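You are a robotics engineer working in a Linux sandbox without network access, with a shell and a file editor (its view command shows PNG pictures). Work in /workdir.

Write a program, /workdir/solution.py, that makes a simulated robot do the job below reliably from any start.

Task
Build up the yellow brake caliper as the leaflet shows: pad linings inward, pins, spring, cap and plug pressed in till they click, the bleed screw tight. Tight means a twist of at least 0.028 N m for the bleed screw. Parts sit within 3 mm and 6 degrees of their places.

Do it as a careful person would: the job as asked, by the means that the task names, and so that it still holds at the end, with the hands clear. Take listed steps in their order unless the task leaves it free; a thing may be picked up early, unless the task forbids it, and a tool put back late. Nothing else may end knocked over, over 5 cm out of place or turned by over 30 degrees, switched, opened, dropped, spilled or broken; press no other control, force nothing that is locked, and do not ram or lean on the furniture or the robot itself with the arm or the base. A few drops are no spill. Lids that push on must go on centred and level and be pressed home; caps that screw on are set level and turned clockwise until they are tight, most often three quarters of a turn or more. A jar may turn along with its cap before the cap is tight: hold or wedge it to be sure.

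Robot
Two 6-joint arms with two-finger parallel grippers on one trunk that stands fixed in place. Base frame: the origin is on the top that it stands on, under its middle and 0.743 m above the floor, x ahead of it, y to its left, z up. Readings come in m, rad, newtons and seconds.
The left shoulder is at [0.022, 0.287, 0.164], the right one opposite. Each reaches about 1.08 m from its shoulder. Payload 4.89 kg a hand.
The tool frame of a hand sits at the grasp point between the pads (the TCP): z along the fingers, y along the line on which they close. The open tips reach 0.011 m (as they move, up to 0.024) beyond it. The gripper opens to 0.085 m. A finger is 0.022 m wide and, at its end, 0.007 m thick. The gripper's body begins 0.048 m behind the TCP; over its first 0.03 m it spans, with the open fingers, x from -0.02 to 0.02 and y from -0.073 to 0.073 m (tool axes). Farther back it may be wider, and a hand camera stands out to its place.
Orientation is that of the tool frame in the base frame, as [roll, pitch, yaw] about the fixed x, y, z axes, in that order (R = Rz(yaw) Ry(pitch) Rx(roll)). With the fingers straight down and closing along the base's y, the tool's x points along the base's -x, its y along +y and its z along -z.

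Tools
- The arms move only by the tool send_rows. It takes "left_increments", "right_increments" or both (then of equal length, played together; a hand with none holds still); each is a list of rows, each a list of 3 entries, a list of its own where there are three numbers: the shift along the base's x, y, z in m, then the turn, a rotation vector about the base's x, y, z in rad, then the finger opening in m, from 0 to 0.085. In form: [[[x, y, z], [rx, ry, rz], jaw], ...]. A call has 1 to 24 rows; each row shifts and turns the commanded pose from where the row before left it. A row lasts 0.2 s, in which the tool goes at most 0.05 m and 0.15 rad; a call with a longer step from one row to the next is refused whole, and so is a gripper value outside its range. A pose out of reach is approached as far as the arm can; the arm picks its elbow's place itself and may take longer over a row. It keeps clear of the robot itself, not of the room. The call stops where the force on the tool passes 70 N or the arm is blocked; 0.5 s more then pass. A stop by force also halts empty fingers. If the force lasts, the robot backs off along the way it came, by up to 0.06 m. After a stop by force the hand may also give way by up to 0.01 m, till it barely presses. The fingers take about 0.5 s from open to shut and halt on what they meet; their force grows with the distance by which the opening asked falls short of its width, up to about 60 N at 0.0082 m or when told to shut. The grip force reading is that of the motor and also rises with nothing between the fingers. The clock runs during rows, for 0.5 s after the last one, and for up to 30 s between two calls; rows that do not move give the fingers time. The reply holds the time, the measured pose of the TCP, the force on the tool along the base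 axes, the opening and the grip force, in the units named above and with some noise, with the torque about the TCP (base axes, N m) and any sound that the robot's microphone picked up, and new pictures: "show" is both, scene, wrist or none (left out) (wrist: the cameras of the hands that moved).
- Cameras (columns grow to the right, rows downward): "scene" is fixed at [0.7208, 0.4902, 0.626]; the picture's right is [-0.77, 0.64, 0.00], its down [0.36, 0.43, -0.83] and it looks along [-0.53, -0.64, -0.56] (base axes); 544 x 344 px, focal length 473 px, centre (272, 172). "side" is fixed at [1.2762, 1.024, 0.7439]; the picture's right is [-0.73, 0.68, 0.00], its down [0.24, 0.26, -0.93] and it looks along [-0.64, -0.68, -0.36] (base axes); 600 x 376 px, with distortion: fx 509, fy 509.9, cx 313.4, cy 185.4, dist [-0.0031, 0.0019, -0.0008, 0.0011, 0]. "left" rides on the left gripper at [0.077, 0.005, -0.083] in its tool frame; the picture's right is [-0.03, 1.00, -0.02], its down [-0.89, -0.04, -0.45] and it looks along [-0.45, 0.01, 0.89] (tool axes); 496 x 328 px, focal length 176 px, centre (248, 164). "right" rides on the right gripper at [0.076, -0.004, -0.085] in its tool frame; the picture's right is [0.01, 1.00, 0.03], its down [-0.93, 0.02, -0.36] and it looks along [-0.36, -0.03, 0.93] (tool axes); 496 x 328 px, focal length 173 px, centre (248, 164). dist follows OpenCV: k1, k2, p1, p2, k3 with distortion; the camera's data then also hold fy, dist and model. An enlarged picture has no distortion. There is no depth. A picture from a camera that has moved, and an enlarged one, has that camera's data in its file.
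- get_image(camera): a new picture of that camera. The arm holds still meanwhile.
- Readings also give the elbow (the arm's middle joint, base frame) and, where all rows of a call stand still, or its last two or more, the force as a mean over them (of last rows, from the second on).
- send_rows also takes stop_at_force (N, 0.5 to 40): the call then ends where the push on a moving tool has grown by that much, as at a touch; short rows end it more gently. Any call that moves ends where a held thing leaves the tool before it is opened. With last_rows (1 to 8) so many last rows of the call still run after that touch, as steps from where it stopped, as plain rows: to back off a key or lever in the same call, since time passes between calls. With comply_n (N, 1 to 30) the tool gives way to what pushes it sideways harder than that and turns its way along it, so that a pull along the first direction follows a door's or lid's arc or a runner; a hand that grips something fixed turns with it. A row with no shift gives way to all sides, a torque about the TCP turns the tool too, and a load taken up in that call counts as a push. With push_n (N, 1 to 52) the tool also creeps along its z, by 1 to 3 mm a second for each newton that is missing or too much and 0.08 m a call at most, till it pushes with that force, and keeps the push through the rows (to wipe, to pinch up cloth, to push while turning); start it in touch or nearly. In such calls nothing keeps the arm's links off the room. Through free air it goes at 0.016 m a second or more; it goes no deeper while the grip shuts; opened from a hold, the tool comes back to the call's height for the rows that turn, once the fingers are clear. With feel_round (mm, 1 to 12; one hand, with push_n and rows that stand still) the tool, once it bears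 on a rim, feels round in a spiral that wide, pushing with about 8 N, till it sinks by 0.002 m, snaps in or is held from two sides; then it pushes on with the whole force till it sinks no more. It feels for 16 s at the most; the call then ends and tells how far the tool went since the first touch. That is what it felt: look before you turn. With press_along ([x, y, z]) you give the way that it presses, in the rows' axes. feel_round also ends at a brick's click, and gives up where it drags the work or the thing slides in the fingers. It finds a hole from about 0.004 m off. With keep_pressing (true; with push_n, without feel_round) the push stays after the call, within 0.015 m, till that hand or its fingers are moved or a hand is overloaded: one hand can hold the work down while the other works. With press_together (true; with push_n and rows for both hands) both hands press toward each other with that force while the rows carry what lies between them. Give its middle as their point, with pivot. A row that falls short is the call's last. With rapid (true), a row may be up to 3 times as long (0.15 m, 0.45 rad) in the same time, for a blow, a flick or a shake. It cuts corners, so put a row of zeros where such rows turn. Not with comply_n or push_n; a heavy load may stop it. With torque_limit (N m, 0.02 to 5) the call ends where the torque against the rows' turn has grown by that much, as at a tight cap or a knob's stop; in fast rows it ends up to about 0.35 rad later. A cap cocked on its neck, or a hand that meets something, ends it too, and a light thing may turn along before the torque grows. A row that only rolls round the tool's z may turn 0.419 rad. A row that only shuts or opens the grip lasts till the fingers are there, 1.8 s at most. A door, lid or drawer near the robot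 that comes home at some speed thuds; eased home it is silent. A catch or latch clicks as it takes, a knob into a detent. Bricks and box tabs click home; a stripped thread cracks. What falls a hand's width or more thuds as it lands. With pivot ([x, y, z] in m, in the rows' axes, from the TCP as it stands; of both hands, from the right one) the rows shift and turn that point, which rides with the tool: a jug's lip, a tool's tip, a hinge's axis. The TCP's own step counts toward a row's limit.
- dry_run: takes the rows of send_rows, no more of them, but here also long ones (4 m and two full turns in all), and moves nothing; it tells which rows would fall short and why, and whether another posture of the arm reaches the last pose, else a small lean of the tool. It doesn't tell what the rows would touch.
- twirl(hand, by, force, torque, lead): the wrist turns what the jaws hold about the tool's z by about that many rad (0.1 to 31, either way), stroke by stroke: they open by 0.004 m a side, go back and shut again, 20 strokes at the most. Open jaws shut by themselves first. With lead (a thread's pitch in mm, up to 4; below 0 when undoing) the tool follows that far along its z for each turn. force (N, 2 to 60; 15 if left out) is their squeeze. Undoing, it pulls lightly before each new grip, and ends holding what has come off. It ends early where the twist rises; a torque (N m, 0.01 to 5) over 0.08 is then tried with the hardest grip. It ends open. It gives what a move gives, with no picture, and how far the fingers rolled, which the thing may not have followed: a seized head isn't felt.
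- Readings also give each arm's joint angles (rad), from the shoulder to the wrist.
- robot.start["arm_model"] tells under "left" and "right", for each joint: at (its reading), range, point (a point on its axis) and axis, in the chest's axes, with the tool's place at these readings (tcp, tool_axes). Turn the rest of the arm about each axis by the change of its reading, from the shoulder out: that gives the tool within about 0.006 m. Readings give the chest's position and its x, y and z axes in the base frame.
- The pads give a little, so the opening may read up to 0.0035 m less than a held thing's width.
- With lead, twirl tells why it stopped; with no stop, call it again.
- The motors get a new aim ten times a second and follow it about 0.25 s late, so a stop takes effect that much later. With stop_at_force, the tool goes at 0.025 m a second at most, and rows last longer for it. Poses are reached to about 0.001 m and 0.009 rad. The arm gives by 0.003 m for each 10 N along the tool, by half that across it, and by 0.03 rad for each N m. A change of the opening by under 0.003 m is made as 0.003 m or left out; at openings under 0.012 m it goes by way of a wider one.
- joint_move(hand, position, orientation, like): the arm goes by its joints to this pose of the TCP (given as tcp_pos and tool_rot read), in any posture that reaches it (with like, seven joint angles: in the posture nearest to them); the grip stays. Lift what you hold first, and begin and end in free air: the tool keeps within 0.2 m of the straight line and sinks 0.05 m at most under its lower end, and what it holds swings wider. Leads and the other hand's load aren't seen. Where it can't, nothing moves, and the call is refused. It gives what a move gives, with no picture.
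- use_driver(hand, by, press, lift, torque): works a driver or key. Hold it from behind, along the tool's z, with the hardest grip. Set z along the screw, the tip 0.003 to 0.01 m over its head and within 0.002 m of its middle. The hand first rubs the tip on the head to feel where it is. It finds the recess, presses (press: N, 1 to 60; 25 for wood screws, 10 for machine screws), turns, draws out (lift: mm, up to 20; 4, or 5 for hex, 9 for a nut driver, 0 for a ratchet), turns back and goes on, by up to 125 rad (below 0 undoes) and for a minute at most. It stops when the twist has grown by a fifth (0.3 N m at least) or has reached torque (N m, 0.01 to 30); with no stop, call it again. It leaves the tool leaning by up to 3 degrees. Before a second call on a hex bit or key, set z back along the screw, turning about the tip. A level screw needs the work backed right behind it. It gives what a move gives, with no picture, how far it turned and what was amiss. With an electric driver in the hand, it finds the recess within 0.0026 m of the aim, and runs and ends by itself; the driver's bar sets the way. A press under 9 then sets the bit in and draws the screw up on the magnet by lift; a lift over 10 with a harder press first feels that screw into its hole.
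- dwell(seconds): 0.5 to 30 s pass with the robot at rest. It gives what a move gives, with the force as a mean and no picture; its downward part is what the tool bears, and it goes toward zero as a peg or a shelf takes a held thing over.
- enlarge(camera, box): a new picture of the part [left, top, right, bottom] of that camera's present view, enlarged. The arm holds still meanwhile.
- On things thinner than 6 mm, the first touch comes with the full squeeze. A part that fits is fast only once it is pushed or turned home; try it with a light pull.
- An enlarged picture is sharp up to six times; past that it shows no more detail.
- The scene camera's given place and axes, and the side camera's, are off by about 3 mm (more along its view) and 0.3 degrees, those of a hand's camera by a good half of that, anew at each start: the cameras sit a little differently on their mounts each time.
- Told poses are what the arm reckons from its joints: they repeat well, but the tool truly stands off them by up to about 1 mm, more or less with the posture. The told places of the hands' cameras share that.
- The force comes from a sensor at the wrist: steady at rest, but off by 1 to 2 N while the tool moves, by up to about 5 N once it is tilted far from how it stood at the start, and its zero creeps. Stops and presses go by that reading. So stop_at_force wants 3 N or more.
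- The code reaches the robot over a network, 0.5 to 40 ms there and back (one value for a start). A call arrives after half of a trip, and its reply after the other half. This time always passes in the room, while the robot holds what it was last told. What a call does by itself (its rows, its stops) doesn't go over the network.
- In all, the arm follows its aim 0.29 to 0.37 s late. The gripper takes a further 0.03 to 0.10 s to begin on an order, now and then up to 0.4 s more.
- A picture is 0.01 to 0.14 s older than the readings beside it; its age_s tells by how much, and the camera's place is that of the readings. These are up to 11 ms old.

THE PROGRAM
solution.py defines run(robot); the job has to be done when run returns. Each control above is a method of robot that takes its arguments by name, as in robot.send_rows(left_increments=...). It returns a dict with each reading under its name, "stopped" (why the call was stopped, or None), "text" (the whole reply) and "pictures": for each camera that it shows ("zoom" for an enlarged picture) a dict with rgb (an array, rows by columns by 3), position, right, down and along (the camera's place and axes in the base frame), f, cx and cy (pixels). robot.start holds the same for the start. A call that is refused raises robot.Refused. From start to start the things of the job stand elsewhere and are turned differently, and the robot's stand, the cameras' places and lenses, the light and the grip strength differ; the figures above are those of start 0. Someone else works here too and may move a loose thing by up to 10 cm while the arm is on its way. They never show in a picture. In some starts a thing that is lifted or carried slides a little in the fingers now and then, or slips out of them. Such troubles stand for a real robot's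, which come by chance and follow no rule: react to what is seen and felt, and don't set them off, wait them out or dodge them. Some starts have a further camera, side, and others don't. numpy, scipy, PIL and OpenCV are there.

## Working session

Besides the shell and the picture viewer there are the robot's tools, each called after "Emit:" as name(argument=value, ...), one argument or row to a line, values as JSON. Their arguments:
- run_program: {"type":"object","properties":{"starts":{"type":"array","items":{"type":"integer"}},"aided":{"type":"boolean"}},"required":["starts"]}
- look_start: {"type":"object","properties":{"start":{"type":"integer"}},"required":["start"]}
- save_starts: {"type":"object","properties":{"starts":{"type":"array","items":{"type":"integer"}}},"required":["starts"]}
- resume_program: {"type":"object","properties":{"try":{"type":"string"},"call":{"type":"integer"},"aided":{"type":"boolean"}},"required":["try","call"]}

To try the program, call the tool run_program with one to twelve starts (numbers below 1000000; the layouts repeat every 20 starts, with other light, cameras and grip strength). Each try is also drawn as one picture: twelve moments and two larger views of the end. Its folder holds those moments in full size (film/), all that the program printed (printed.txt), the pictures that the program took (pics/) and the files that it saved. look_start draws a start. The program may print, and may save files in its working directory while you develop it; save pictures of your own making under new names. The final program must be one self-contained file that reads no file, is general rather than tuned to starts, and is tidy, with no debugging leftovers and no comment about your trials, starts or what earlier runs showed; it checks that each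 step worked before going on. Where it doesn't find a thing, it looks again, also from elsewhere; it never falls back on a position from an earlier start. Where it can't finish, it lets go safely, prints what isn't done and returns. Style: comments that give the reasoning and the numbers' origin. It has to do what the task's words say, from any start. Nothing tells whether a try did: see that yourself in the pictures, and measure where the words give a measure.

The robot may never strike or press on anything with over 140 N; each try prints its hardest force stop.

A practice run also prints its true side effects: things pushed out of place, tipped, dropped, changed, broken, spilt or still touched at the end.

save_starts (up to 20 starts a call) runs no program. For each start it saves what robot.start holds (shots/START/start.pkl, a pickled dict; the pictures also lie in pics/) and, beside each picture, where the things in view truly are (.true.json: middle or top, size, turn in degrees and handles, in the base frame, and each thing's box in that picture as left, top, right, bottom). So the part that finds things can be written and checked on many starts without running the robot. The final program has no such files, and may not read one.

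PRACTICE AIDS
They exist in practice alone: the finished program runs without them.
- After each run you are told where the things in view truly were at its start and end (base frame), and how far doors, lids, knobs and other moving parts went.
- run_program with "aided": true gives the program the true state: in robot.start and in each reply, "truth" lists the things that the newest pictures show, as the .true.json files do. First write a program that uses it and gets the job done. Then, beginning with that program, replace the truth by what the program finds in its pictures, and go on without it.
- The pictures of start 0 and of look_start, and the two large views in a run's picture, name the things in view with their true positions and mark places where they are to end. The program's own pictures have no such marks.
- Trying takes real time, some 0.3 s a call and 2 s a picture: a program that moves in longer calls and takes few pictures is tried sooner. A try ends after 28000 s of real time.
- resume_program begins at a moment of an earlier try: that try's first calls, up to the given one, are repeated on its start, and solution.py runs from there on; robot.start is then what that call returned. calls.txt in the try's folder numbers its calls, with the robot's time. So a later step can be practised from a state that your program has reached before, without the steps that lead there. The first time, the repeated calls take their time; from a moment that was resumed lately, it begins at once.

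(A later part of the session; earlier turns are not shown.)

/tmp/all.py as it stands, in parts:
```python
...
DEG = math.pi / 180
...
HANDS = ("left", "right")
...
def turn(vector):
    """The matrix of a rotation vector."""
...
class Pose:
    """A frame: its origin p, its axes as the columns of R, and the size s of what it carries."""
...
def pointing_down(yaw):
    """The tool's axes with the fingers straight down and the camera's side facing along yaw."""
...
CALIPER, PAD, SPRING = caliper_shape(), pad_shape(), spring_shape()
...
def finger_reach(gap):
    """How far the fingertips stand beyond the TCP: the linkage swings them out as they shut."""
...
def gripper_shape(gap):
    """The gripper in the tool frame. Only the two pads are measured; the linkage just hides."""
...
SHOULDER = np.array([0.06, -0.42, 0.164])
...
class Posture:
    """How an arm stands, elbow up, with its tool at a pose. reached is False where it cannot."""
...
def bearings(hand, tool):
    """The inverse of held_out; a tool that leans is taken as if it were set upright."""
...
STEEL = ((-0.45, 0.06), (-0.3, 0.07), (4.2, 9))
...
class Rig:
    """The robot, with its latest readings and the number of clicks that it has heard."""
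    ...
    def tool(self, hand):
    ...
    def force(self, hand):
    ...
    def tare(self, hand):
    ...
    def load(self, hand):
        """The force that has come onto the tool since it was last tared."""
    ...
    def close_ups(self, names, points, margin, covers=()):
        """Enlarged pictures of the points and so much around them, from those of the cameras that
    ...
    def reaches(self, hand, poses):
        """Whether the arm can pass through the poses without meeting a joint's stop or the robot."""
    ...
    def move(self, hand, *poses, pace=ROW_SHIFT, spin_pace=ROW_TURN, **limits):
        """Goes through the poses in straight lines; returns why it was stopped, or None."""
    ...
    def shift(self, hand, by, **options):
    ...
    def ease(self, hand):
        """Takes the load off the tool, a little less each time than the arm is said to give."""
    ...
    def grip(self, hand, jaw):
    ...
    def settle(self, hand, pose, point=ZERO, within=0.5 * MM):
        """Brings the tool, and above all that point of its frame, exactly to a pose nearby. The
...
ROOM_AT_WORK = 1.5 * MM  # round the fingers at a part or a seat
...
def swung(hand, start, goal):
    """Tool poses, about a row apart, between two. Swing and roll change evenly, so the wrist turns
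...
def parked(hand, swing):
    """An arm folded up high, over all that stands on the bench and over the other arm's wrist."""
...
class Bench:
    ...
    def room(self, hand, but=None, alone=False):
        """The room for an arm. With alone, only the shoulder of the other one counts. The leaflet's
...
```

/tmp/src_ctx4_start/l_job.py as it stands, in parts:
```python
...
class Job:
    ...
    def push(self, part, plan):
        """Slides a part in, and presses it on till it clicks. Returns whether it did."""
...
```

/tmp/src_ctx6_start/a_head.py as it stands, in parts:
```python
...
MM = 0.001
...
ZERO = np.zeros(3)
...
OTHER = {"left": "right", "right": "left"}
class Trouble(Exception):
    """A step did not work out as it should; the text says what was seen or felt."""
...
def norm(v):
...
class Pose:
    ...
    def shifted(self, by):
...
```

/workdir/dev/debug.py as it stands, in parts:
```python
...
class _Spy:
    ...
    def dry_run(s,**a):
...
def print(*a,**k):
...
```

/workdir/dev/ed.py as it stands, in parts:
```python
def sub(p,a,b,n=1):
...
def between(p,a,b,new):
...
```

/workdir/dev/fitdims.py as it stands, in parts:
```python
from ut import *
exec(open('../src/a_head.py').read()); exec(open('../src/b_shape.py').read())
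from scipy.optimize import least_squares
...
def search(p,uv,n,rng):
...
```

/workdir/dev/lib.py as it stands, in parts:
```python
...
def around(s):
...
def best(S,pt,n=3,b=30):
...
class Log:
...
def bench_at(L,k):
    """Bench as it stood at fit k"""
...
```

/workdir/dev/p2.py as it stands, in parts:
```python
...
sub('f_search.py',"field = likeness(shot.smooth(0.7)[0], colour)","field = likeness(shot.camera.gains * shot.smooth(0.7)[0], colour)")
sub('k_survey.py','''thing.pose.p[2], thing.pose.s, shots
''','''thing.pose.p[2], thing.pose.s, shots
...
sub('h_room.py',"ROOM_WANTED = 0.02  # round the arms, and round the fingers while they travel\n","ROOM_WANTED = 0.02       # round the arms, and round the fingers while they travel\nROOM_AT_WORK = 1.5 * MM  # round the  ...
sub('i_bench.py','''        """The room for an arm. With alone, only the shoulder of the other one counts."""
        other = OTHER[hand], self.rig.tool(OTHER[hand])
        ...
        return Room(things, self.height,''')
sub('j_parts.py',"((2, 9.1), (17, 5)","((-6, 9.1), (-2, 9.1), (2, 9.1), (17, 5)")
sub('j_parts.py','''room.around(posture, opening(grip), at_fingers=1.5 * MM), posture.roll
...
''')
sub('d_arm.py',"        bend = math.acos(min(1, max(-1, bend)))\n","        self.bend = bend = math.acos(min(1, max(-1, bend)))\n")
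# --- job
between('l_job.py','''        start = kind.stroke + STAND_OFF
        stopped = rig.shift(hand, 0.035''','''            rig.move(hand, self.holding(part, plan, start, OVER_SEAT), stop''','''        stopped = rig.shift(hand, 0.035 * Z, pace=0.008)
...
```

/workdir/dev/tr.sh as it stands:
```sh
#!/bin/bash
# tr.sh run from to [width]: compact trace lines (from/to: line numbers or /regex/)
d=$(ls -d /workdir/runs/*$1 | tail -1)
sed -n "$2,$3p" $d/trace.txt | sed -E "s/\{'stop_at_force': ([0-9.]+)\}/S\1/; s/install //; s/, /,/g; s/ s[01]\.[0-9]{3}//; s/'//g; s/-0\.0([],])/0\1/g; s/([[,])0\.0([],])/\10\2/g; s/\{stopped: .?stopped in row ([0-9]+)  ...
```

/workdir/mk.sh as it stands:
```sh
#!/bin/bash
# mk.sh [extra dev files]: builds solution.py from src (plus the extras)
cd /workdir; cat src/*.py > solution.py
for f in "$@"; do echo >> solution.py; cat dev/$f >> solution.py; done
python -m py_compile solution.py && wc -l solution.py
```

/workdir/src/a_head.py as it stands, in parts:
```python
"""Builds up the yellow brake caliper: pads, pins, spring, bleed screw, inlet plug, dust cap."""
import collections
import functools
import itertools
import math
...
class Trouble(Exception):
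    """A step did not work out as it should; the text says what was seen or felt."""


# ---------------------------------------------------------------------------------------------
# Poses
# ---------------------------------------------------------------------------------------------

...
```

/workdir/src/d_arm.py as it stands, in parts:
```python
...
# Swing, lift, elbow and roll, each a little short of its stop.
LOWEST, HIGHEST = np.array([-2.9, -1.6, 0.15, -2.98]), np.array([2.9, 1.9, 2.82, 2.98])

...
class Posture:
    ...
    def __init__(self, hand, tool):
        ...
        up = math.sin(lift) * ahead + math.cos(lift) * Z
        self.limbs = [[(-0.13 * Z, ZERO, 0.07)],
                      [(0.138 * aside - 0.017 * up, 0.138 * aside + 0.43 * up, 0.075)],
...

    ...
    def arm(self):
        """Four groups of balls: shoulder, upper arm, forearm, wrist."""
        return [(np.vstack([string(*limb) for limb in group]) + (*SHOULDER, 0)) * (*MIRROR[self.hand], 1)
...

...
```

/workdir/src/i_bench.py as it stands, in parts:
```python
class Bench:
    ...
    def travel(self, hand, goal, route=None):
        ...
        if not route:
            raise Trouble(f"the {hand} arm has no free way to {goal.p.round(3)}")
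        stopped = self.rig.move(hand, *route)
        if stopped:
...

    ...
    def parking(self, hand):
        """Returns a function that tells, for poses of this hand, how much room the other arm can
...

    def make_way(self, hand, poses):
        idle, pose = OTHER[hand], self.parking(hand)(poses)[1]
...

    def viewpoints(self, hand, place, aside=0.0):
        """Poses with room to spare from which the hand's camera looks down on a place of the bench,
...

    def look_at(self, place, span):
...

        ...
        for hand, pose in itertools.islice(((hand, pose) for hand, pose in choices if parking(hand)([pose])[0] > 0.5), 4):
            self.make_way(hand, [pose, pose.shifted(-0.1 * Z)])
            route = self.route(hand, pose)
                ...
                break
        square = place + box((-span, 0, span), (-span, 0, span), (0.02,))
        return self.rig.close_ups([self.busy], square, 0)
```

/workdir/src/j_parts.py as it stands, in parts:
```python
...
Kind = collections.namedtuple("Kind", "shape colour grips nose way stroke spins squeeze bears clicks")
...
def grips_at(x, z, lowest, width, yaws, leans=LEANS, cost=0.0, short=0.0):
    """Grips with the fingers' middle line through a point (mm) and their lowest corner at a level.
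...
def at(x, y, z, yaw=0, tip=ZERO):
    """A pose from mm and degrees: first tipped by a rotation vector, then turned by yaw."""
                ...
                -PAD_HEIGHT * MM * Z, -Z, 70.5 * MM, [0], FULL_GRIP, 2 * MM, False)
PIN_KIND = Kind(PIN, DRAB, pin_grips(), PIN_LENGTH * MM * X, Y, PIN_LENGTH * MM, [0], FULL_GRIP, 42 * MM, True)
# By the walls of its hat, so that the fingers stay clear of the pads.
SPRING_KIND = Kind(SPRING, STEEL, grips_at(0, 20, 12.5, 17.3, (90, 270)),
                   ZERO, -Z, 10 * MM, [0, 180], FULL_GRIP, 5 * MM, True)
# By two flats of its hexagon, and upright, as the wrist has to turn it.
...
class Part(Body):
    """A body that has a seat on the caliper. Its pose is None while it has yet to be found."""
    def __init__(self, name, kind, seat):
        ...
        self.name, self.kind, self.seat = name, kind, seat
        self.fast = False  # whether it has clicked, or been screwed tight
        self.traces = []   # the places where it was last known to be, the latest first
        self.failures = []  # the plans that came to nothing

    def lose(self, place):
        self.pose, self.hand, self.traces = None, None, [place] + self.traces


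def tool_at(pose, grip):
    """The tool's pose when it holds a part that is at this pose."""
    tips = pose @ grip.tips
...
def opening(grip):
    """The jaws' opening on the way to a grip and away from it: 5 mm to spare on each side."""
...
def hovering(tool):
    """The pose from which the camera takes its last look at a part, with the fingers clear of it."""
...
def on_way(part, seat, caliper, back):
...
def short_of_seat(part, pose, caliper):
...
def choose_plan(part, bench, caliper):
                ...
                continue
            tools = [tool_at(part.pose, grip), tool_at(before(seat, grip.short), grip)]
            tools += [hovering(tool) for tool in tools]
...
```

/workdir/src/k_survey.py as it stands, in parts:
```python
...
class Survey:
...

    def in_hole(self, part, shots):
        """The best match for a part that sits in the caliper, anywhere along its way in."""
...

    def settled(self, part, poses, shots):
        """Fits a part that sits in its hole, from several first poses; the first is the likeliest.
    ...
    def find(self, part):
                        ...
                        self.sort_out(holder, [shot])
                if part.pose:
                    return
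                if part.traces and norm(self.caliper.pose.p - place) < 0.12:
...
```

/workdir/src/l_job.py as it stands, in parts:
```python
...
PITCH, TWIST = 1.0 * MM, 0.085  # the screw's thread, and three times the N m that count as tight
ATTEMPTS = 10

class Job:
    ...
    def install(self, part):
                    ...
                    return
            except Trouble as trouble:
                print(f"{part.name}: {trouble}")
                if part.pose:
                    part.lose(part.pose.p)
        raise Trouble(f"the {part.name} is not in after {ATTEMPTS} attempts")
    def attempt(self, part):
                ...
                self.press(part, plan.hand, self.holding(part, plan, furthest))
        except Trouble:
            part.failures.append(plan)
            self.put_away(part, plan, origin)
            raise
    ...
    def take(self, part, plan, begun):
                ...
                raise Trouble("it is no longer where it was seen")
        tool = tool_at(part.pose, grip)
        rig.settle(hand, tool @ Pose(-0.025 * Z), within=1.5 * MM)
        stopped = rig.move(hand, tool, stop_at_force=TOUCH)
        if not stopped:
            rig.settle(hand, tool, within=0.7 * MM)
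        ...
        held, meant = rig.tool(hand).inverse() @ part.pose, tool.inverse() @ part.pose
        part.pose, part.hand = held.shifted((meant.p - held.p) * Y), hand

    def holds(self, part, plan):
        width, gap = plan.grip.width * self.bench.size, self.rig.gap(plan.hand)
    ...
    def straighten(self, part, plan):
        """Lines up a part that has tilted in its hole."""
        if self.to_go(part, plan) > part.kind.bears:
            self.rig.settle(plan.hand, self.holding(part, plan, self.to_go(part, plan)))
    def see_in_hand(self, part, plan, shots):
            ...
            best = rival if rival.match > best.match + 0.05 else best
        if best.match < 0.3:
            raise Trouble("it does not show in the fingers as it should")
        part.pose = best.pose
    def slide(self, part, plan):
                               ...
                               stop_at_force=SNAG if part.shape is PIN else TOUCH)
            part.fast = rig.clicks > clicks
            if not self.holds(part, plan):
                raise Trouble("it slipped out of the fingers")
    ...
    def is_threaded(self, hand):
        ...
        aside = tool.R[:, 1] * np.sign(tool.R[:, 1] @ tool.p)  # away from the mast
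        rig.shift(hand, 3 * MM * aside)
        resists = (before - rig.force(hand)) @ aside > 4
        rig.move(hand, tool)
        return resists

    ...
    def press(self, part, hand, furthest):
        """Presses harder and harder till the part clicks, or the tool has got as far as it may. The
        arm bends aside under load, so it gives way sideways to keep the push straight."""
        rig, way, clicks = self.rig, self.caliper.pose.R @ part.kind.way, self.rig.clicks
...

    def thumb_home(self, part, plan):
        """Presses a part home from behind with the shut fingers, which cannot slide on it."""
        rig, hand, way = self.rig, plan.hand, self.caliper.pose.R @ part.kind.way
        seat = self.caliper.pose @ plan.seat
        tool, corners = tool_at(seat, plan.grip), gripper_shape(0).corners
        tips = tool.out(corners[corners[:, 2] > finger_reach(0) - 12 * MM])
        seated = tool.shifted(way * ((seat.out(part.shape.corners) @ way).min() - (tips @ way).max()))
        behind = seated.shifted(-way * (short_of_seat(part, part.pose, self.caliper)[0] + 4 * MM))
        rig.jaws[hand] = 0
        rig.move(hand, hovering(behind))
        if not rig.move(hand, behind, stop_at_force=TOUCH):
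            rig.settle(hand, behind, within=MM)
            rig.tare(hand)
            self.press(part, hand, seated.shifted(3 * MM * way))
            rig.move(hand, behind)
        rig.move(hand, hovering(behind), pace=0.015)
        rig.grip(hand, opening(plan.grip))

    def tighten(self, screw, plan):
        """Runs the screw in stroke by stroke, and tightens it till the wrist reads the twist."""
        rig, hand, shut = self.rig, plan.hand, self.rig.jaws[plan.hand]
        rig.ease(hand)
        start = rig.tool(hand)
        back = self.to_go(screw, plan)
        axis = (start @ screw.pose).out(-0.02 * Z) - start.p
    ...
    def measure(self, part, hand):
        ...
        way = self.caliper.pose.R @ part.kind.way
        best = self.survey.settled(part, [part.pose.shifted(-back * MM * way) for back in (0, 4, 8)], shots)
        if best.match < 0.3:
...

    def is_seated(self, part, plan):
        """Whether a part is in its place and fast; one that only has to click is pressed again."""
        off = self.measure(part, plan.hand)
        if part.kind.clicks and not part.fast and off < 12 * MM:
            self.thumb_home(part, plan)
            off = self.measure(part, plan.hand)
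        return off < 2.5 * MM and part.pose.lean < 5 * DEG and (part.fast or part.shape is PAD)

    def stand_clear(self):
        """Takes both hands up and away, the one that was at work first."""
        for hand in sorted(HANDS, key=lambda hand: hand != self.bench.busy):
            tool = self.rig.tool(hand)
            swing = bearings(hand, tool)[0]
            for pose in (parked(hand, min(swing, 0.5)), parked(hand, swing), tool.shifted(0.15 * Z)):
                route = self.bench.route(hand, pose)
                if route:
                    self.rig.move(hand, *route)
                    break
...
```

```bash
cd /workdir && cat > dev/e16.py <<'E'
import re, pickle
def run(robot):
    class R: pass
    rig=Rig.__new__(Rig); rig.robot=robot; rig.readings=robot.start; rig.jaws={'left':0.027,'right':0.027}; rig.clicks=0
    out=[]; C=SHOULDER*(1,1,0)
    print(bearings('right',rig.tool('right')))
    for az in (113,75):
      u=np.array([math.cos(az*DEG),math.sin(az*DEG),0])
      for rel in (0,45,90,180,270):
        for tilt in (0,20):
          line=[]
          for z in (0.01,0.03,0.06,0.1,0.15,0.22):
            if az==75 and (tilt or z not in(0.03,0.1)): continue
            Rm=turn(tilt*DEG*np.cross(Z,u))@pointing_down((az+rel)*DEG)
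            a=Pose(C+0.22*u+z*Z,Rm); b=Pose(C+0.05*u+z*Z,Rm)
            now=rig.tool('left'); up=Pose(C+0.24*u+0.2*Z,now.R)
            path=[up]+swung('left',up,Pose(up.p,Rm))[::-4][::-1]+[a,b]
            rows=rig.rows('left',path,math.inf,math.inf)
            r=robot.dry_run(left_increments=rows); t=[v for k,v in r.items() if 'fall short' in k]
            m=re.search(r'row (\d+): ([^;]*); short by ([\d.]+)',t[0]) if t else None
            line.append((z,None if not m else ('%d'%(50+1000*float(m[3])) if int(m[1])==len(rows) else 'r%s/%d'%(m[1],len(rows)))+m[2][-5:]))
          print(az,rel,tilt,' '.join('%s:%s'%l for l in line))
E
./mk.sh e16.py
```

```text
2036 solution.py
```

Emit:
resume_program(
  try="034_start70",
  call=188,
)

```text
start 70: the program ran to its end; ended at 242 s after 70 calls; force stops 0; side effects: none; picture: runs/035_start70/film.png
truly, at the start (base frame, m): caliper pad middle [0.147, -0.28, 0.041], turned 44.0 degrees; caliper pad middle [0.101, -0.232, 0.041], turned 44.0 degrees; pad pin middle [0.219, 0.097, 0.024], turned 101.0 degrees; pad pin middle [0.21, 0.143, 0.024], turned 101.0 degrees; pad spring middle [0.006, -0.292, 0.006], turned 113.0 degrees; bleed screw middle [0.154, 0.179, 0.016], turned 146.0 degrees; dust cap middle [0.21, 0.207, 0.019], turned -165.0 degrees; inlet plug middle [0.145, 0.225, 0.014], turned 65.0 degrees
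truly, at the end (base frame, m): caliper pad middle [0.156, -0.05, 0.06], turned -90.0 degrees; caliper pad middle [0.12, -0.049, 0.06], turned 90.0 degrees; pad pin middle [0.145, -0.027, 0.087], turned 90.0 degrees; pad pin middle [0.144, -0.072, 0.087], turned 90.0 degrees; pad spring middle [0.006, -0.292, 0.006], turned 113.0 degrees; bleed screw middle [0.154, 0.179, 0.016], turned 146.0 degrees; dust cap middle [0.21, 0.207, 0.019], turned -165.0 degrees; inlet plug middle [0.145, 0.225, 0.014], turned 65.0 degrees; pad rack middle [0.124, -0.256, 0.007], turned 44.0 degrees; leaflet middle [-0.192, 0.068, 0.129], turned 83.0 degrees; brake cleaner can middle [-0.314, -0.547, 0.11], turned 98.0 degrees
[-1.77491449  0.26994166  0.5989     -1.50132582]
113 0 0 0.01:130r arm 0.03:132r arm 0.06:132r arm 0.1:127r arm 0.15:106r arm 0.22:90r arm
113 0 20 0.01:r5/8 body 0.03:r5/8 body 0.06:r5/8 body 0.1:r5/8 body 0.15:r5/8 body 0.22:r5/8 body
113 45 0 0.01:143 body 0.03:140 body 0.06:128 body 0.1:124r arm 0.15:111r arm 0.22:90r arm
113 45 20 0.01:r3/6 body 0.03:r3/6 body 0.06:r3/6 body 0.1:r3/6 body 0.15:r3/6 body 0.22:r3/6 body
113 90 0 0.01:168 body 0.03:159 body 0.06:143 body 0.1:142r arm 0.15:128r arm 0.22:94r arm
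113 90 20 0.01:r2/4 body 0.03:r2/4 body 0.06:r2/4 body 0.1:r2/4 body 0.15:r2/4 body 0.22:r2/4 body
113 180 0 0.01:168r arm 0.03:174r arm 0.06:174r arm 0.1:164r arm 0.15:139r arm 0.22:86r arm
113 180 20 0.01:r9/12 body 0.03:r9/12 body 0.06:r9/12 body 0.1:r9/12 body 0.15:r9/12 body 0.22:r9/12 body
113 270 0 0.01:168 body 0.03:159 body 0.06:143 body 0.1:142r arm 0.15:128r arm 0.22:94r arm
113 270 20 0.01:r7/10 body 0.03:r7/10 body 0.06:r7/10 body 0.1:r7/10 body 0.15:r7/10 body 0.22:r7/10 body
75 0 0 0.03:136r arm 0.1:139r arm
75 0 20 
75 45 0 0.03:142 body 0.1:134r arm
75 45 20 
75 90 0 0.03:154 body 0.1:150r arm
75 90 20 
75 180 0 0.03:178r arm 0.1:178r arm
75 180 20 
75 270 0 0.03:154 body 0.1:150r arm
75 270 20
```

```bash
cd /workdir && n=$(grep -n "PLAN second pin" runs/034_start74/trace.txt | head -1 | cut -d: -f1); m=$(grep -n "PLAN spring" runs/034_start74/trace.txt | head -1 | cut -d: -f1); dev/tr.sh 034_start74 $((n+10)) $m 150 | grep -v "close_look\|settle\| way \|travel" | cut -c1-140; dev/tr.sh 034_start73 256 273 140 | grep -v "fit#\|settle"
```

```text
 162.0 attempt carry_in r 1 S7.0 [601.2,1.9,128.5] F [-0.2,0.3,0.4] gap 9.2 40.5 
 162.0  fit#111 see_in_hand PIN [12.8,0.1,14.0] [-179.9,11.6,0] d[-0.1,0.1,-1.0] m0.62 n369 [ri51,si52]
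 163.7 attempt carry_in r 1 S7.0 [601.0,3.0,111.7] F [-0.3,0.3,0.9] gap 9.2 40.4 
 164.8 slide tare r 2  [601.0,3.0,111.7] F [-0.2,0.4,0.6] gap 9.2 40.6 
 167.8 carry_in slide r 18 S13.0 [556.0,0.7,112.0] F [-0.3,-0.8,-0.2] gap 9.2 40.9 {STOP13}
 170.0 attempt press r 1 S35 [520.9,-1.1,111.7] F [10.5,-0.2,-0.8] gap 5.7 38.5 
 170.9 attempt press r 1  [518.6,-1.2,111.9] F [10.6,0,-1.3] gap 5.7 38.1 
 171.8 attempt press r 1  [517.7,-1.4,111.9] F [16.8,1.1,-1.7] gap 5.7 37.9 
 172.7 attempt press r 1  [517.6,-1.5,112.0] F [24.4,1.8,-1.0] gap 5.7 38.6 
 173.6 attempt press r 1  [517.6,-1.5,112.1] F [32.0,3.1,-2.3] gap 5.7 38.6 
 174.5 attempt press r 1  [517.5,-1.5,112.1] F [41.3,3.0,-1.8] gap 5.7 38.8 
 175.4 attempt press r 1  [517.4,-1.5,112.2] F [49.0,3.8,-3.0] gap 5.7 38.5 
 176.3 attempt press r 1  [517.3,-1.5,112.2] F [56.1,5.2,-4.2] gap 5.7 39.1 
 177.2 press ease r 1  [517.5,-1.4,112.1] F [16.9,-4.6,8.2] gap 5.7 38.6 
 178.1 press ease r 1  [517.7,-1.4,111.9] F [6.1,0.1,5.0] gap 5.7 38.6 
 179.0 press ease r 1  [517.8,-1.3,111.7] F [1.9,-1.8,2.0] gap 5.7 38.7 
 180.1 let_go grip r 1  [516.6,-1.0,110.8] F [0.2,0,0.8] gap 18.9 0.0 
 181.6 attempt let_go r 4  [506.1,-2.0,159.2] F [-0.6,0.1,0.3] gap 18.9 0.0 
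 181.6 MEASURE second pin  [-0.3 -0.5  0.2] 0.4
 183.2 is_seated thumb_home r 1  [520.7,-0.2,161.4] F [-1.0,0.2,0.3] gap 0.0 33.0 
 185.8 is_seated thumb_home r 2 S7.0 [529.6,-0.3,122.1] F [-0.3,0.5,1.9] gap 0.0 32.9 {STOP2}
 187.1 is_seated thumb_home r 3  [519.2,-0.8,161.2] F [-0.7,0.2,0.5] gap 0.0 32.9 
 188.2 thumb_home grip r 1  [519.2,-0.8,161.2] F [-0.5,0.1,0.5] gap 18.9 0.2 
 188.2 MEASURE second pin  [-0.1  0.7  0.2] 0.4
 188.2 PLAN second pin right begun cost 0.00 short 0.000 [[0.52,0.61,0.11,0.49],[0.52,0.61,0.11,0.48]]
 193.5 attempt take r 1 S7.0 [518.6,-0.5,111.8] F [-0.2,-0.1,0.3] gap 18.9 0.0 
 195.5 take grip r 1  [519.6,-1.0,111.8] F [0,-0.7,0.4] gap 5.7 38.1 
 196.6 slide tare r 2  [519.6,-1.0,111.8] F [0,-1.0,0.5] gap 5.7 38.5 
 197.6 attempt slide r 1 S13.0 [519.5,-1.0,112.0] F [5.9,-0.5,0.1] gap 5.3 38.3 
 198.5 is_threaded ease r 1  [519.6,-1.0,111.8] F [3.8,0.4,-0.2] gap 5.3 38.9 
 199.4 slide is_threaded r 1  [519.6,-1.6,112.0] F [4.2,7.6,-0.1] gap 5.7 38.3 
 200.3 slide is_threaded r 1  [519.6,-1.6,112.1] F [4.0,7.7,-0.3] gap 5.7 38.1 
 201.2 attempt press r 1  [519.5,-1.6,112.1] F [9.7,5.9,-0.2] gap 5.7 38.7 
 202.1 attempt press r 1  [519.5,-1.5,112.2] F [17.5,3.0,0] gap 5.7 38.7 
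 202.9 attempt press r 1  [519.4,-1.5,112.3] F [24.8,4.2,-0.2] gap 5.7 38.7 
 203.8 attempt press r 1  [519.3,-1.6,112.4] F [35.5,5.0,-0.1] gap 5.7 38.5 
 204.7 attempt press r 1  [519.3,-1.6,112.4] F [41.3,3.0,-0.2] gap 5.7 38.5 
 205.6 attempt press r 1  [519.2,-1.6,112.5] F [48.3,3.9,-1.2] gap 5.7 38.6 
 206.5 attempt press r 1  [519.0,-1.6,112.5] F [58.0,3.8,-3.4] gap 5.7 38.3 
 207.4 press ease r 1  [519.6,-1.1,111.9] F [16.6,-2.9,2.0] gap 5.7 38.4 
 208.3 press ease r 1  [519.7,-1.0,111.8] F [7.7,-1.7,2.6] gap 5.3 38.8 
 209.2 press ease r 1  [519.7,-1.0,111.7] F [1.3,-2.2,2.2] gap 5.3 38.8 
 210.3 let_go grip r 1  [518.8,-0.6,110.6] F [0.2,-0.9,0.6] gap 18.9 0.0 
 211.8 attempt let_go r 4  [518.5,-0.9,160.6] F [-0.6,-0.1,-0.4] gap 18.9 0.1 
 211.8 MEASURE second pin  [-0.3  0.6  0.1] 0.2
 214.1 is_seated thumb_home r 1  [534.1,0,161.3] F [-0.6,-0.1,0.1] gap 0.0 33.7 
 216.7 is_seated thumb_home r 2 S7.0 [534.3,-0.1,121.9] F [-0.1,0.3,1.6] gap 0.0 31.4 {STOP2}
 218.0 is_seated thumb_home r 3  [534.1,-0.3,161.6] F [-0.4,-0.5,0] gap 0.0 33.6 
 219.1 thumb_home grip r 1  [534.1,-0.3,161.6] F [-0.3,-0.3,-0.2] gap 18.9 0.0 
 219.1 MEASURE second pin  [-0.2  0.5  0.1] 0.3
 219.1 PLAN second pin right begun cost 0.00 short 0.000 [[0.52,0.61,0.11,0.49],[0.52,0.61,0.11,0.48]]
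 224.1 attempt take r 1 S7.0 [519.4,-0.5,111.4] F [-0.3,-0.3,0.3] gap 18.9 0.0 
 225.2 take grip r 1  [519.4,-0.9,111.4] F [-0.3,-1.1,0.6] gap 13.7 40.8 
 226.3 take grip r 1  [519.4,-0.9,111.3] F [-0.3,-0.2,0.3] gap 19.1 0.0 
 227.4 attempt take r 2  [519.4,-1.0,161.4] F [-0.3,-0.3,0] gap 19.1 0.1 
 227.4 PRINT second pin: the fingers missed it
 229.1 PLAN second pin right begun cost 0.00 short 0.000 [[0.5,0.63,0.11,0.46],[0.52,0.61,0.11,0.48]]
 235.5 attempt take r 1 S7.0 [546.5,0.3,111.1] F [-0.2,-0.4,0.1] gap 19.1 0.1 
 237.5 take grip r 1  [546.9,0.5,110.0] F [-0.2,-0.6,0.5] gap 9.2 41.1 
 238.6 slide tare r 2  [546.9,0.4,110.0] F [-0.2,-0.7,0.5] gap 9.2 41.5 
 240.5 attempt slide r 6 S13.0 [522.4,-1.2,111.4] F [10.3,-1.0,0.1] gap 9.2 40.4 
 241.4 is_threaded ease r 1  [522.3,-1.3,111.1] F [6.5,0,0.9] gap 9.2 40.7 
 242.3 is_threaded ease r 1  [522.4,-1.2,110.9] F [2.9,-1.2,1.2] gap 9.2 40.6 
 243.2 slide is_threaded r 1  [522.4,-1.8,110.7] F [0.6,4.4,-0.4] gap 9.2 40.8 
 244.1 slide is_threaded r 1  [522.4,-1.8,110.7] F [2.2,3.2,-0.1] gap 9.2 40.4 
 245.0 attempt press r 1  [522.3,-1.8,110.9] F [8.9,3.8,-0.3] gap 9.2 41.0 
 245.9 attempt press r 1  [521.5,-1.6,111.1] F [11.9,4.0,-0.1] gap 9.2 40.5 {heard: snap}
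 246.8 press ease r 1  [521.5,-1.5,110.8] F [6.9,1.3,0.8] gap 9.2 41.1 
 247.7 press ease r 1  [521.4,-1.4,110.5] F [0.6,0,0.2] gap 9.2 40.9 
 248.8 let_go grip r 1  [521.4,-1.4,110.5] F [0,-0.4,0.2] gap 18.9 0.1 
 250.3 attempt let_go r 4  [521.4,-1.5,160.3] F [0,-0.5,-0.2] gap 18.9 0.0 
 250.3 MEASURE second pin fast [-0.5 -1.1 -0.1] 0.2
 254.3  fit#192 follow RACK [493.4,-234.6,-0.5] [0,0.0,-114.1] d[-0.2,0.7,0] m0.76 n294 [ri75]
 254.3  fit#193 match_among SPRING [378.8,-219.8,-0.2] [0,0,101.3] d[-0.5,0.9,0] m0.88 n520 [ri76]
 254.3  fit#194 match_among SPRING [378.8,-219.8,-0.2] [0,0,-78.7] d[-0.5,0.9,0] m0.89 n520 [ri76]
 254.3  fit#195 match_among SPRING [378.8,-219.8,-0.2] [0,0,-78.7] d[1.7,0.9,0] m0.89 n520 [ri76]
 254.3  fit#196 match_among SPRING [378.8,-219.8,-0.2] [0,0,101.3] d[1.7,0.9,0] m0.87 n520 [ri76]
 254.3  fit#197 match_among SPRING [395.1,-219.1,10.3] [90.0,0,-84.2] d[1.6,-1.9,0] m0.27 n456 [ri76]
 254.3  fit#198 match_among SPRING [365.3,-224.1,10.3] [90.0,0,101.1] d[1.0,-0.3,0] m0.26 n415 [ri76]
 254.3  fit#199 match_among SPRING [357.2,-202.4,10.3] [90.0,0,107.6] d[-0.8,0.5,0] m0.19 n410 [ri76]
 254.3  fit#200 match_among SPRING [396.9,-216.0,10.3] [90.0,0,-78.6] d[1.5,-0.2,0] m0.41 n466 [ri76]
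 254.3  fit#201 match_among SPRING [378.5,-222.4,26.0] [-180.0,0,101.4] d[1.2,0.5,-0.1] m0.36 n426 [ri76]
 254.3  fit#202 match_among SPRING [378.5,-222.4,25.9] [180.0,0,-78.6] d[1.2,-1.7,-0.1] m0.35 n427 [ri76]
 254.3  fit#203 match_among SPRING [378.5,-222.4,25.9] [180.0,0,-78.7] d[-1.0,-1.7,-0.1] m0.35 n427 [ri76]
 254.3  fit#204 match_among SPRING [378.5,-215.6,26.0] [-180.0,0,98.3] d[-1.0,-1.5,0] m0.28 n437 [ri76]
 254.3 PLAN spring right  cost 0.00 short 0.000 [[0.2,0.35,0.04,0],[0.53,0.55,0.13,0.49]]
 213.2 take grip l 1  [49.0,39.3,100.2] F [-0.4,0.3,0.8] gap 9.6 75.5 
 215.0 slide tare l 2  [50.4,38.3,105.5] F [-1.0,1.1,0.2] gap 9.6 75.9 
 216.6 attempt slide l 8 S13.0 [64.5,37.1,105.0] F [6.5,0,-1.3] gap 9.6 76.2 {STOP5}
 217.4 is_threaded ease l 1  [64.5,36.9,105.1] F [1.1,1.7,0.6] gap 9.6 75.6 
 218.2 slide is_threaded l 1  [64.6,38.8,105.5] F [2.8,-3.0,-0.3] gap 9.6 75.4 
 219.1 slide is_threaded l 1  [64.5,38.0,105.1] F [1.6,0.1,2.7] gap 9.6 75.7 
 220.5 attempt press l 1 S35 [78.6,37.0,104.2] F [-17.3,0.2,5.3] gap 9.6 75.7 
 221.3 attempt press l 1  [81.4,36.7,104.3] F [-16.2,-0.3,1.6] gap 9.6 75.6 
 222.1 attempt press l 1  [84.9,36.4,104.3] F [-15.4,0.7,1.5] gap 9.6 75.9 
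 222.9 attempt press l 1  [86.2,35.9,104.1] F [-15.9,2.4,1.7] gap 9.6 76.1 
 223.8 attempt press l 1  [88.9,35.8,104.2] F [-15.6,1.1,1.5] gap 9.6 75.7 
 224.6 press ease l 1  [88.8,35.7,104.2] F [-8.2,1.8,0.4] gap 9.6 75.7 
 225.4 press ease l 1  [88.7,35.4,104.3] F [-1.8,2.6,-1.6] gap 9.6 76.2 
 226.4 let_go grip l 1  [88.9,34.4,105.5] F [-1.2,1.3,0.1] gap 19.6 0.1 
 227.8 attempt let_go l 4  [107.9,33.4,151.2] F [-0.9,0.4,0.7] gap 19.6 0.1 
```

```bash
cd /workdir && dev/tr.sh 034_start70 1400 1600 200 | grep -v "fit#\|settle" | sed -n '6,22p' | cut -c1-150; cd dev; cat > t19.py <<'E'
from lib import *
L=Log('034_start70'); k=len(L.F)-1
B,cal,b=bench_at(L,k)
print([bearings(h,B.rig.tool(h)).round(2) for h in HANDS])
r=B.room('right')
print([(s,round(float(r.around(Posture('right',parked('right',s)),.02)),2)) for s in np.arange(-2,-1.2,.1).round(1)])
E
python t19.py
```

```text
 530.6 make_way travel r 24  [155.3,-63.2,495.8] F [0.7,-0.1,0.6] gap 19.6 0.1 
 534.1 make_way travel r 14  [-143.8,-198.7,599.1] F [0.4,-0.7,0.7] gap 19.6 0.1 
 534.1  way left [ 1.99  0.27  0.6  -1.51] [ 1.42  0.69  0.08 -1.32] room [0.56 1.  ] top 0.60 n 37
 540.0 take travel l 24  [198.1,-153.6,278.3] F [-0.6,1.4,1.7] gap 27.6 0.0 
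 543.7 take travel l 15  [29.8,-282.6,78.0] F [-0.9,1.1,2.0] gap 27.6 0.1 
 551.3 attempt take l 1 S7.0 [22.9,-284.4,57.4] F [-0.7,1.3,2.2] gap 27.6 0.0 {left hand out of reach,approached as far as the arm can: "row 1 (row 1:
 558.8 take grip l 1  [22.8,-284.4,57.4] F [-0.6,1.2,2.2] gap 7.1 0.1 
 559.9 take grip l 1  [22.8,-284.4,57.3] F [-0.7,1.2,2.3] gap 27.2 0.0 
 560.8 attempt take l 1  [30.0,-282.0,76.7] F [-0.7,1.2,1.8] gap 27.2 0.1 
 560.8 PRINT spring: the fingers missed it
 560.8  way right [ 1.85  0.27  0.6  -1.5 ] [-1.65  0.27  0.6  -1.5 ] None
 560.8 PRINT spring: the right arm has no free way to [ 0.174 -0.699  0.6  ]
 560.8  way right [ 1.85  0.27  0.6  -1.5 ] [-1.65  0.27  0.6  -1.5 ] None
 560.8 PRINT spring: the right arm has no free way to [ 0.174 -0.699  0.6  ]
 560.8  way right [ 1.85  0.27  0.6  -1.5 ] [-1.65  0.27  0.6  -1.5 ] None
 560.8 PRINT spring: the right arm has no free way to [ 0.174 -0.699  0.6  ]
 560.8  way right [ 1.85  0.27  0.6  -1.5 ] [-1.65  0.27  0.6  -1.5 ] None
[array([ 1.42,  0.69,  0.08, -1.32]), array([ 1.85,  0.27,  0.6 , -1.5 ])]
[(np.float64(-2.0), 1.0), (np.float64(-1.9), 1.0), (np.float64(-1.8), 1.0), (np.float64(-1.7), 1.0), (np.float64(-1.6), 1.0), (np.float64(-1.5), 1.0), (np.float64(-1.4), 0.3), (np.float64(-1.3), -0.42)]
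```

```bash
cd /workdir/dev && cat > p3.py <<'E'
from ed import *
sub('a_head.py','''the text says what was seen or felt."""
''','''the text says what was seen or felt."""


class OutOfReach(Trouble):
    """An arm cannot get to where it is wanted. Nothing has been touched."""
''')
sub('d_arm.py',"np.array([2.9, 1.9, 2.82, 2.98])","np.array([2.9, 1.9, 2.77, 2.98])")
sub('d_arm.py',"self.limbs = [[(-0.13 * Z, ZERO, 0.07)],","self.limbs = [[(-0.13 * Z, ZERO, 0.07), (-0.124 * Z, -0.124 * Z, 0.097)],")
sub('d_arm.py',"Four groups of balls: shoulder, upper","Four groups of balls: foot and shoulder, upper")
sub('i_bench.py','''            raise Trouble(f"the {hand} arm has no free way''','''            raise OutOfReach(f"the {hand} arm has no free way''')
between('i_bench.py','''    def make_way(self''','''    def viewpoints''','''    def fold(self, hand):
        """Takes a hand up and to its own side, as far as there is a way."""
        tool = self.rig.tool(hand)
        swing = bearings(hand, tool)[0]
        for pose in (parked(hand, min(swing, 0.3)), parked(hand, min(swing, 0.7)), parked(hand, swing), tool.shifted(0.15 * Z)):
            route = self.route(hand, pose)
            if route:
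                self.rig.move(hand, *route)
                return

    def make_way(self, hand, poses):
        """Takes the other arm out of the way of these poses, after this one if it bars the way."""
        idle, pose = OTHER[hand], self.parking(hand)(poses)[1]
        if norm(self.rig.tool(idle).p - pose.p) > 0.01:
            route = self.route(idle, pose)
            if not route:
                self.fold(hand)
            self.travel(idle, pose, route)
        self.busy = hand

''')
between('i_bench.py','''            self.make_way(hand, [pose, pose.shifted(-0.1 * Z)])''','''        square = place''','''            with contextlib.suppress(OutOfReach):
                self.make_way(hand, [pose, pose.shifted(-0.1 * Z)])
                self.travel(hand, pose)
                break
''')
sub('i_bench.py',"return self.rig.close_ups([self.busy], square, 0)","return self.rig.close_ups([self.busy or HANDS[0]], square, 0)")
sub('a_head.py',"import collections\n","import collections\nimport contextlib\n")
# parts
sub('j_parts.py',"FULL_GRIP, 42 * MM, True)","FULL_GRIP, 55 * MM, True)")
between('j_parts.py','''# By the walls of its hat''','''                   ZERO, -Z, 10''','''# By the walls of its hat, or else by its edges, so that the fingers stay clear of the pads.
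SPRING_KIND = Kind(SPRING, STEEL,
                   grips_at(0, 20, 12.5, 17.3, (90, 270)) + grips_at(0, 20, 14, 21.1, (0, 180), cost=0.3),
''')
between('j_parts.py','''        self.fast = False  # whether''','''def tool_at''','''        self.fast = False   # whether it has clicked, or been screwed tight
        self.traces = []    # the places where it was last known to be, the latest first
        self.failures = []  # the plans that came to nothing
        self.barred = []    # those of them that were out of reach, as it lies now

    def lose(self, place):
        self.pose, self.hand, self.traces, self.barred = None, None, [place] + self.traces, []


''')
sub('j_parts.py','''            tools = [tool_at(part.pose, grip), tool_at(before''','''            if any(barred.hand == hand and barred.grip is grip for barred in part.barred):
                continue
            tools = [tool_at(part.pose, grip), tool_at(before''')
# job
sub('l_job.py',"ATTEMPTS = 10","ATTEMPTS = 12")
sub('l_job.py',"                if part.pose:\n                    part.lose","                if part.pose and not isinstance(trouble, OutOfReach):\n                    part.lose")
sub('l_job.py','''        except Trouble:
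            part.failures.append(plan)
''','''        except Trouble as trouble:
            part.failures.append(plan)
            part.barred += [plan] * isinstance(trouble, OutOfReach)
''')
sub('l_job.py','''        tool = tool_at(part.pose, grip)
        rig.settle(hand, tool @ Pose(-0.025''','''        tool = tool_at(part.pose, grip)
        if not rig.reaches(hand, [tool]):
            raise OutOfReach(f"the {hand} hand cannot get down to it this way")
        rig.settle(hand, tool @ Pose(-0.025''')
sub('l_job.py',"if self.to_go(part, plan) > part.kind.bears:","if self.to_go(part, plan) > 30 * MM:")
sub('l_job.py',"            part.fast = rig.clicks > clicks\n","            part.fast |= rig.clicks > clicks\n",0)
between('l_job.py','''        rig.shift(hand, 3 * MM * aside)''','''        return resists''','''        rig.shift(hand, 5 * MM * aside)
        resists = (before - rig.force(hand)) @ aside > 4
        rig.shift(hand, -5 * MM * aside)
''')
sub('l_job.py','''            part.fast |= rig.clicks > clicks
        rig.ease(hand)
''','''            part.fast |= rig.clicks > clicks
        firm = -rig.load(hand) @ way > FIRMEST
        rig.ease(hand)
        return firm
''')
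sub('l_job.py','''so it gives way sideways to keep the push straight."""''','''so it gives way sideways to keep the push straight. Returns whether
        it came to the firmest push."""''')
between('l_job.py','''    def thumb_home''','''    def tighten''','''    def thumb_home(self, part, plan):
        """Presses a part home from behind with the shut fingers, which cannot slide on it. Returns
        whether it came to the firmest push."""
        rig, hand, way = self.rig, plan.hand, self.caliper.pose.R @ part.kind.way
        seat = self.caliper.pose @ plan.seat
        tool, corners = tool_at(seat, plan.grip), gripper_shape(0).corners
        tips = tool.out(corners[corners[:, 2] > finger_reach(0) - 12 * MM])
        seated = tool.shifted(way * ((seat.out(part.shape.corners) @ way).min() - (tips @ way).max()))
        behind = seated.shifted(-way * (short_of_seat(part, part.pose, self.caliper)[0] + 4 * MM))
        room = self.bench.room(hand, but=part)
        if min(room.around(Posture(hand, pose), 0, ROOM_AT_WORK) for pose in (behind, hovering(behind))) < 0:
            return False
        rig.jaws[hand], firm = 0, False
        rig.move(hand, hovering(behind))
        if not rig.move(hand, behind, stop_at_force=TOUCH):
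            rig.settle(hand, behind, within=MM)
            rig.tare(hand)
            firm = self.press(part, hand, seated.shifted(3 * MM * way))
            rig.shift(hand, -4 * MM * way)
        rig.move(hand, hovering(rig.tool(hand)), pace=0.015)
        rig.grip(hand, opening(plan.grip))
        return firm

''')
between('l_job.py','''        best = self.survey.settled(part, [part.pose.shifted''','''        if best.match < 0.3:
            raise Trouble("it does not show where''','''        best = self.survey.in_hole(part, shots, [part.pose.shifted(-back * MM * way) for back in (0, 4, 8)])
''')
between('k_survey.py','''    def in_hole''','''    def settled''','''    def in_hole(self, part, shots, likely=()):
        """The best match for a part that sits in the caliper, at a likely pose or anywhere along its
        way in: the fingers may have slid along it, and a click takes it in by itself."""
        backs = np.arange(0, part.kind.stroke, 5 * MM)
        return self.settled(part, [*likely, *(on_way(part, part.seat, self.caliper, back) for back in backs)], shots)

''')
between('l_job.py','''    def is_seated''','''def run(robot)''','''    def is_seated(self, part, plan):
        """Whether a part is in its place and fast; one that the grip failed to push home is pressed
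        again. One that sits right and does not yield to the firmest push has clicked unheard."""
        off, short = self.measure(part, plan.hand), plan.grip.short
        if part.kind.clicks and not part.fast and (short and short + 8 * MM) <= off < part.kind.bears + 7 * MM:
            firm = self.thumb_home(part, plan)
            off = self.measure(part, plan.hand)
            part.fast |= firm and off < MM
        return off < 2.5 * MM and part.pose.lean < 5 * DEG and (part.fast or part.shape is PAD)

    def stand_clear(self):
        """Takes both hands up and away, the one that was at work first."""
        for hand in sorted(HANDS, key=lambda hand: hand != self.bench.busy):
            self.bench.fold(hand)


''')
sub('l_job.py','''        part.pose, part.hand = held.shifted((meant.p - held.p) * Y), hand
''','''        part.pose, part.hand = held.shifted((meant.p - held.p) * Y), hand
        part.fast &= abs(self.to_go(part, plan)) < 3 * MM
''')
E
python p3.py; cd ..; ./mk.sh debug.py; cd dev; cat > t19.py <<'E'
from lib import *
L=Log('034_start70'); k=142
B,cal,b=bench_at(L,k)
p=Part('s',SPRING_KIND,at(0,0,91.8)); p.pose=b.pose
room=B.room('left',but=p,alone=True)
print([(round(float(room.around(Posture('left',tool_at(p.pose,g)),opening(g),ROOM_AT_WORK)),2)) for g in SPRING_KIND.grips])
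for i in range(4):
    pl=choose_plan(p,B,cal); print(pl.hand,pl.grip.cost,bearings(pl.hand,pl.tools[0]).round(2),pl.tools[0].R[:,2].round(2)); p.barred.append(pl)
E
python t19.py
```

```text
2109 solution.py
[-1.47, -1.38, -1.4, -1.23, -1.27, -1.47, -1.4, -1.38, -1.27, -1.23, -2.19, -3.22, -0.83, -3.99, 0.25, 1.0, 1.0, -0.5, 0.25, -2.07]
left 0.3 [1.46 0.7  0.03 0.29] [ 0. -0. -1.]
left 0.42 [1.46 0.7  0.03 0.29] [ 0.08 -0.19 -0.98]
right 0.52 [0.81 0.06 0.03 1.98] [ 0.15 -0.35 -0.93]
right 0.52 [ 0.81  0.06  0.03 -1.16] [ 0.15 -0.35 -0.93]
```

```bash
cd /workdir; ls; wc -l src/*.py; ls runs | tail -20; df -h . | tail -1
```

```text
__pycache__
data
dev
mk.sh
mont.py
par.sh
pics
runs
shots
solution.py
src
start0
v
    96 src/a_head.py
   113 src/b_shape.py
   156 src/c_models.py
    95 src/d_arm.py
   247 src/e_vision.py
   206 src/f_search.py
   143 src/g_rig.py
    84 src/h_room.py
   120 src/i_bench.py
   198 src/j_parts.py
   252 src/k_survey.py
   334 src/l_job.py
  2044 total
029_start66
030_start66
031_start66
033_start53
033_start59
033_start60
033_start63
033_start64
033_start66
034_start59
034_start60
034_start67
034_start68
034_start69
034_start70
034_start71
034_start72
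034_start73
034_start74
035_start70
/dev/vda        252G  5.9G   76G   8% /
```

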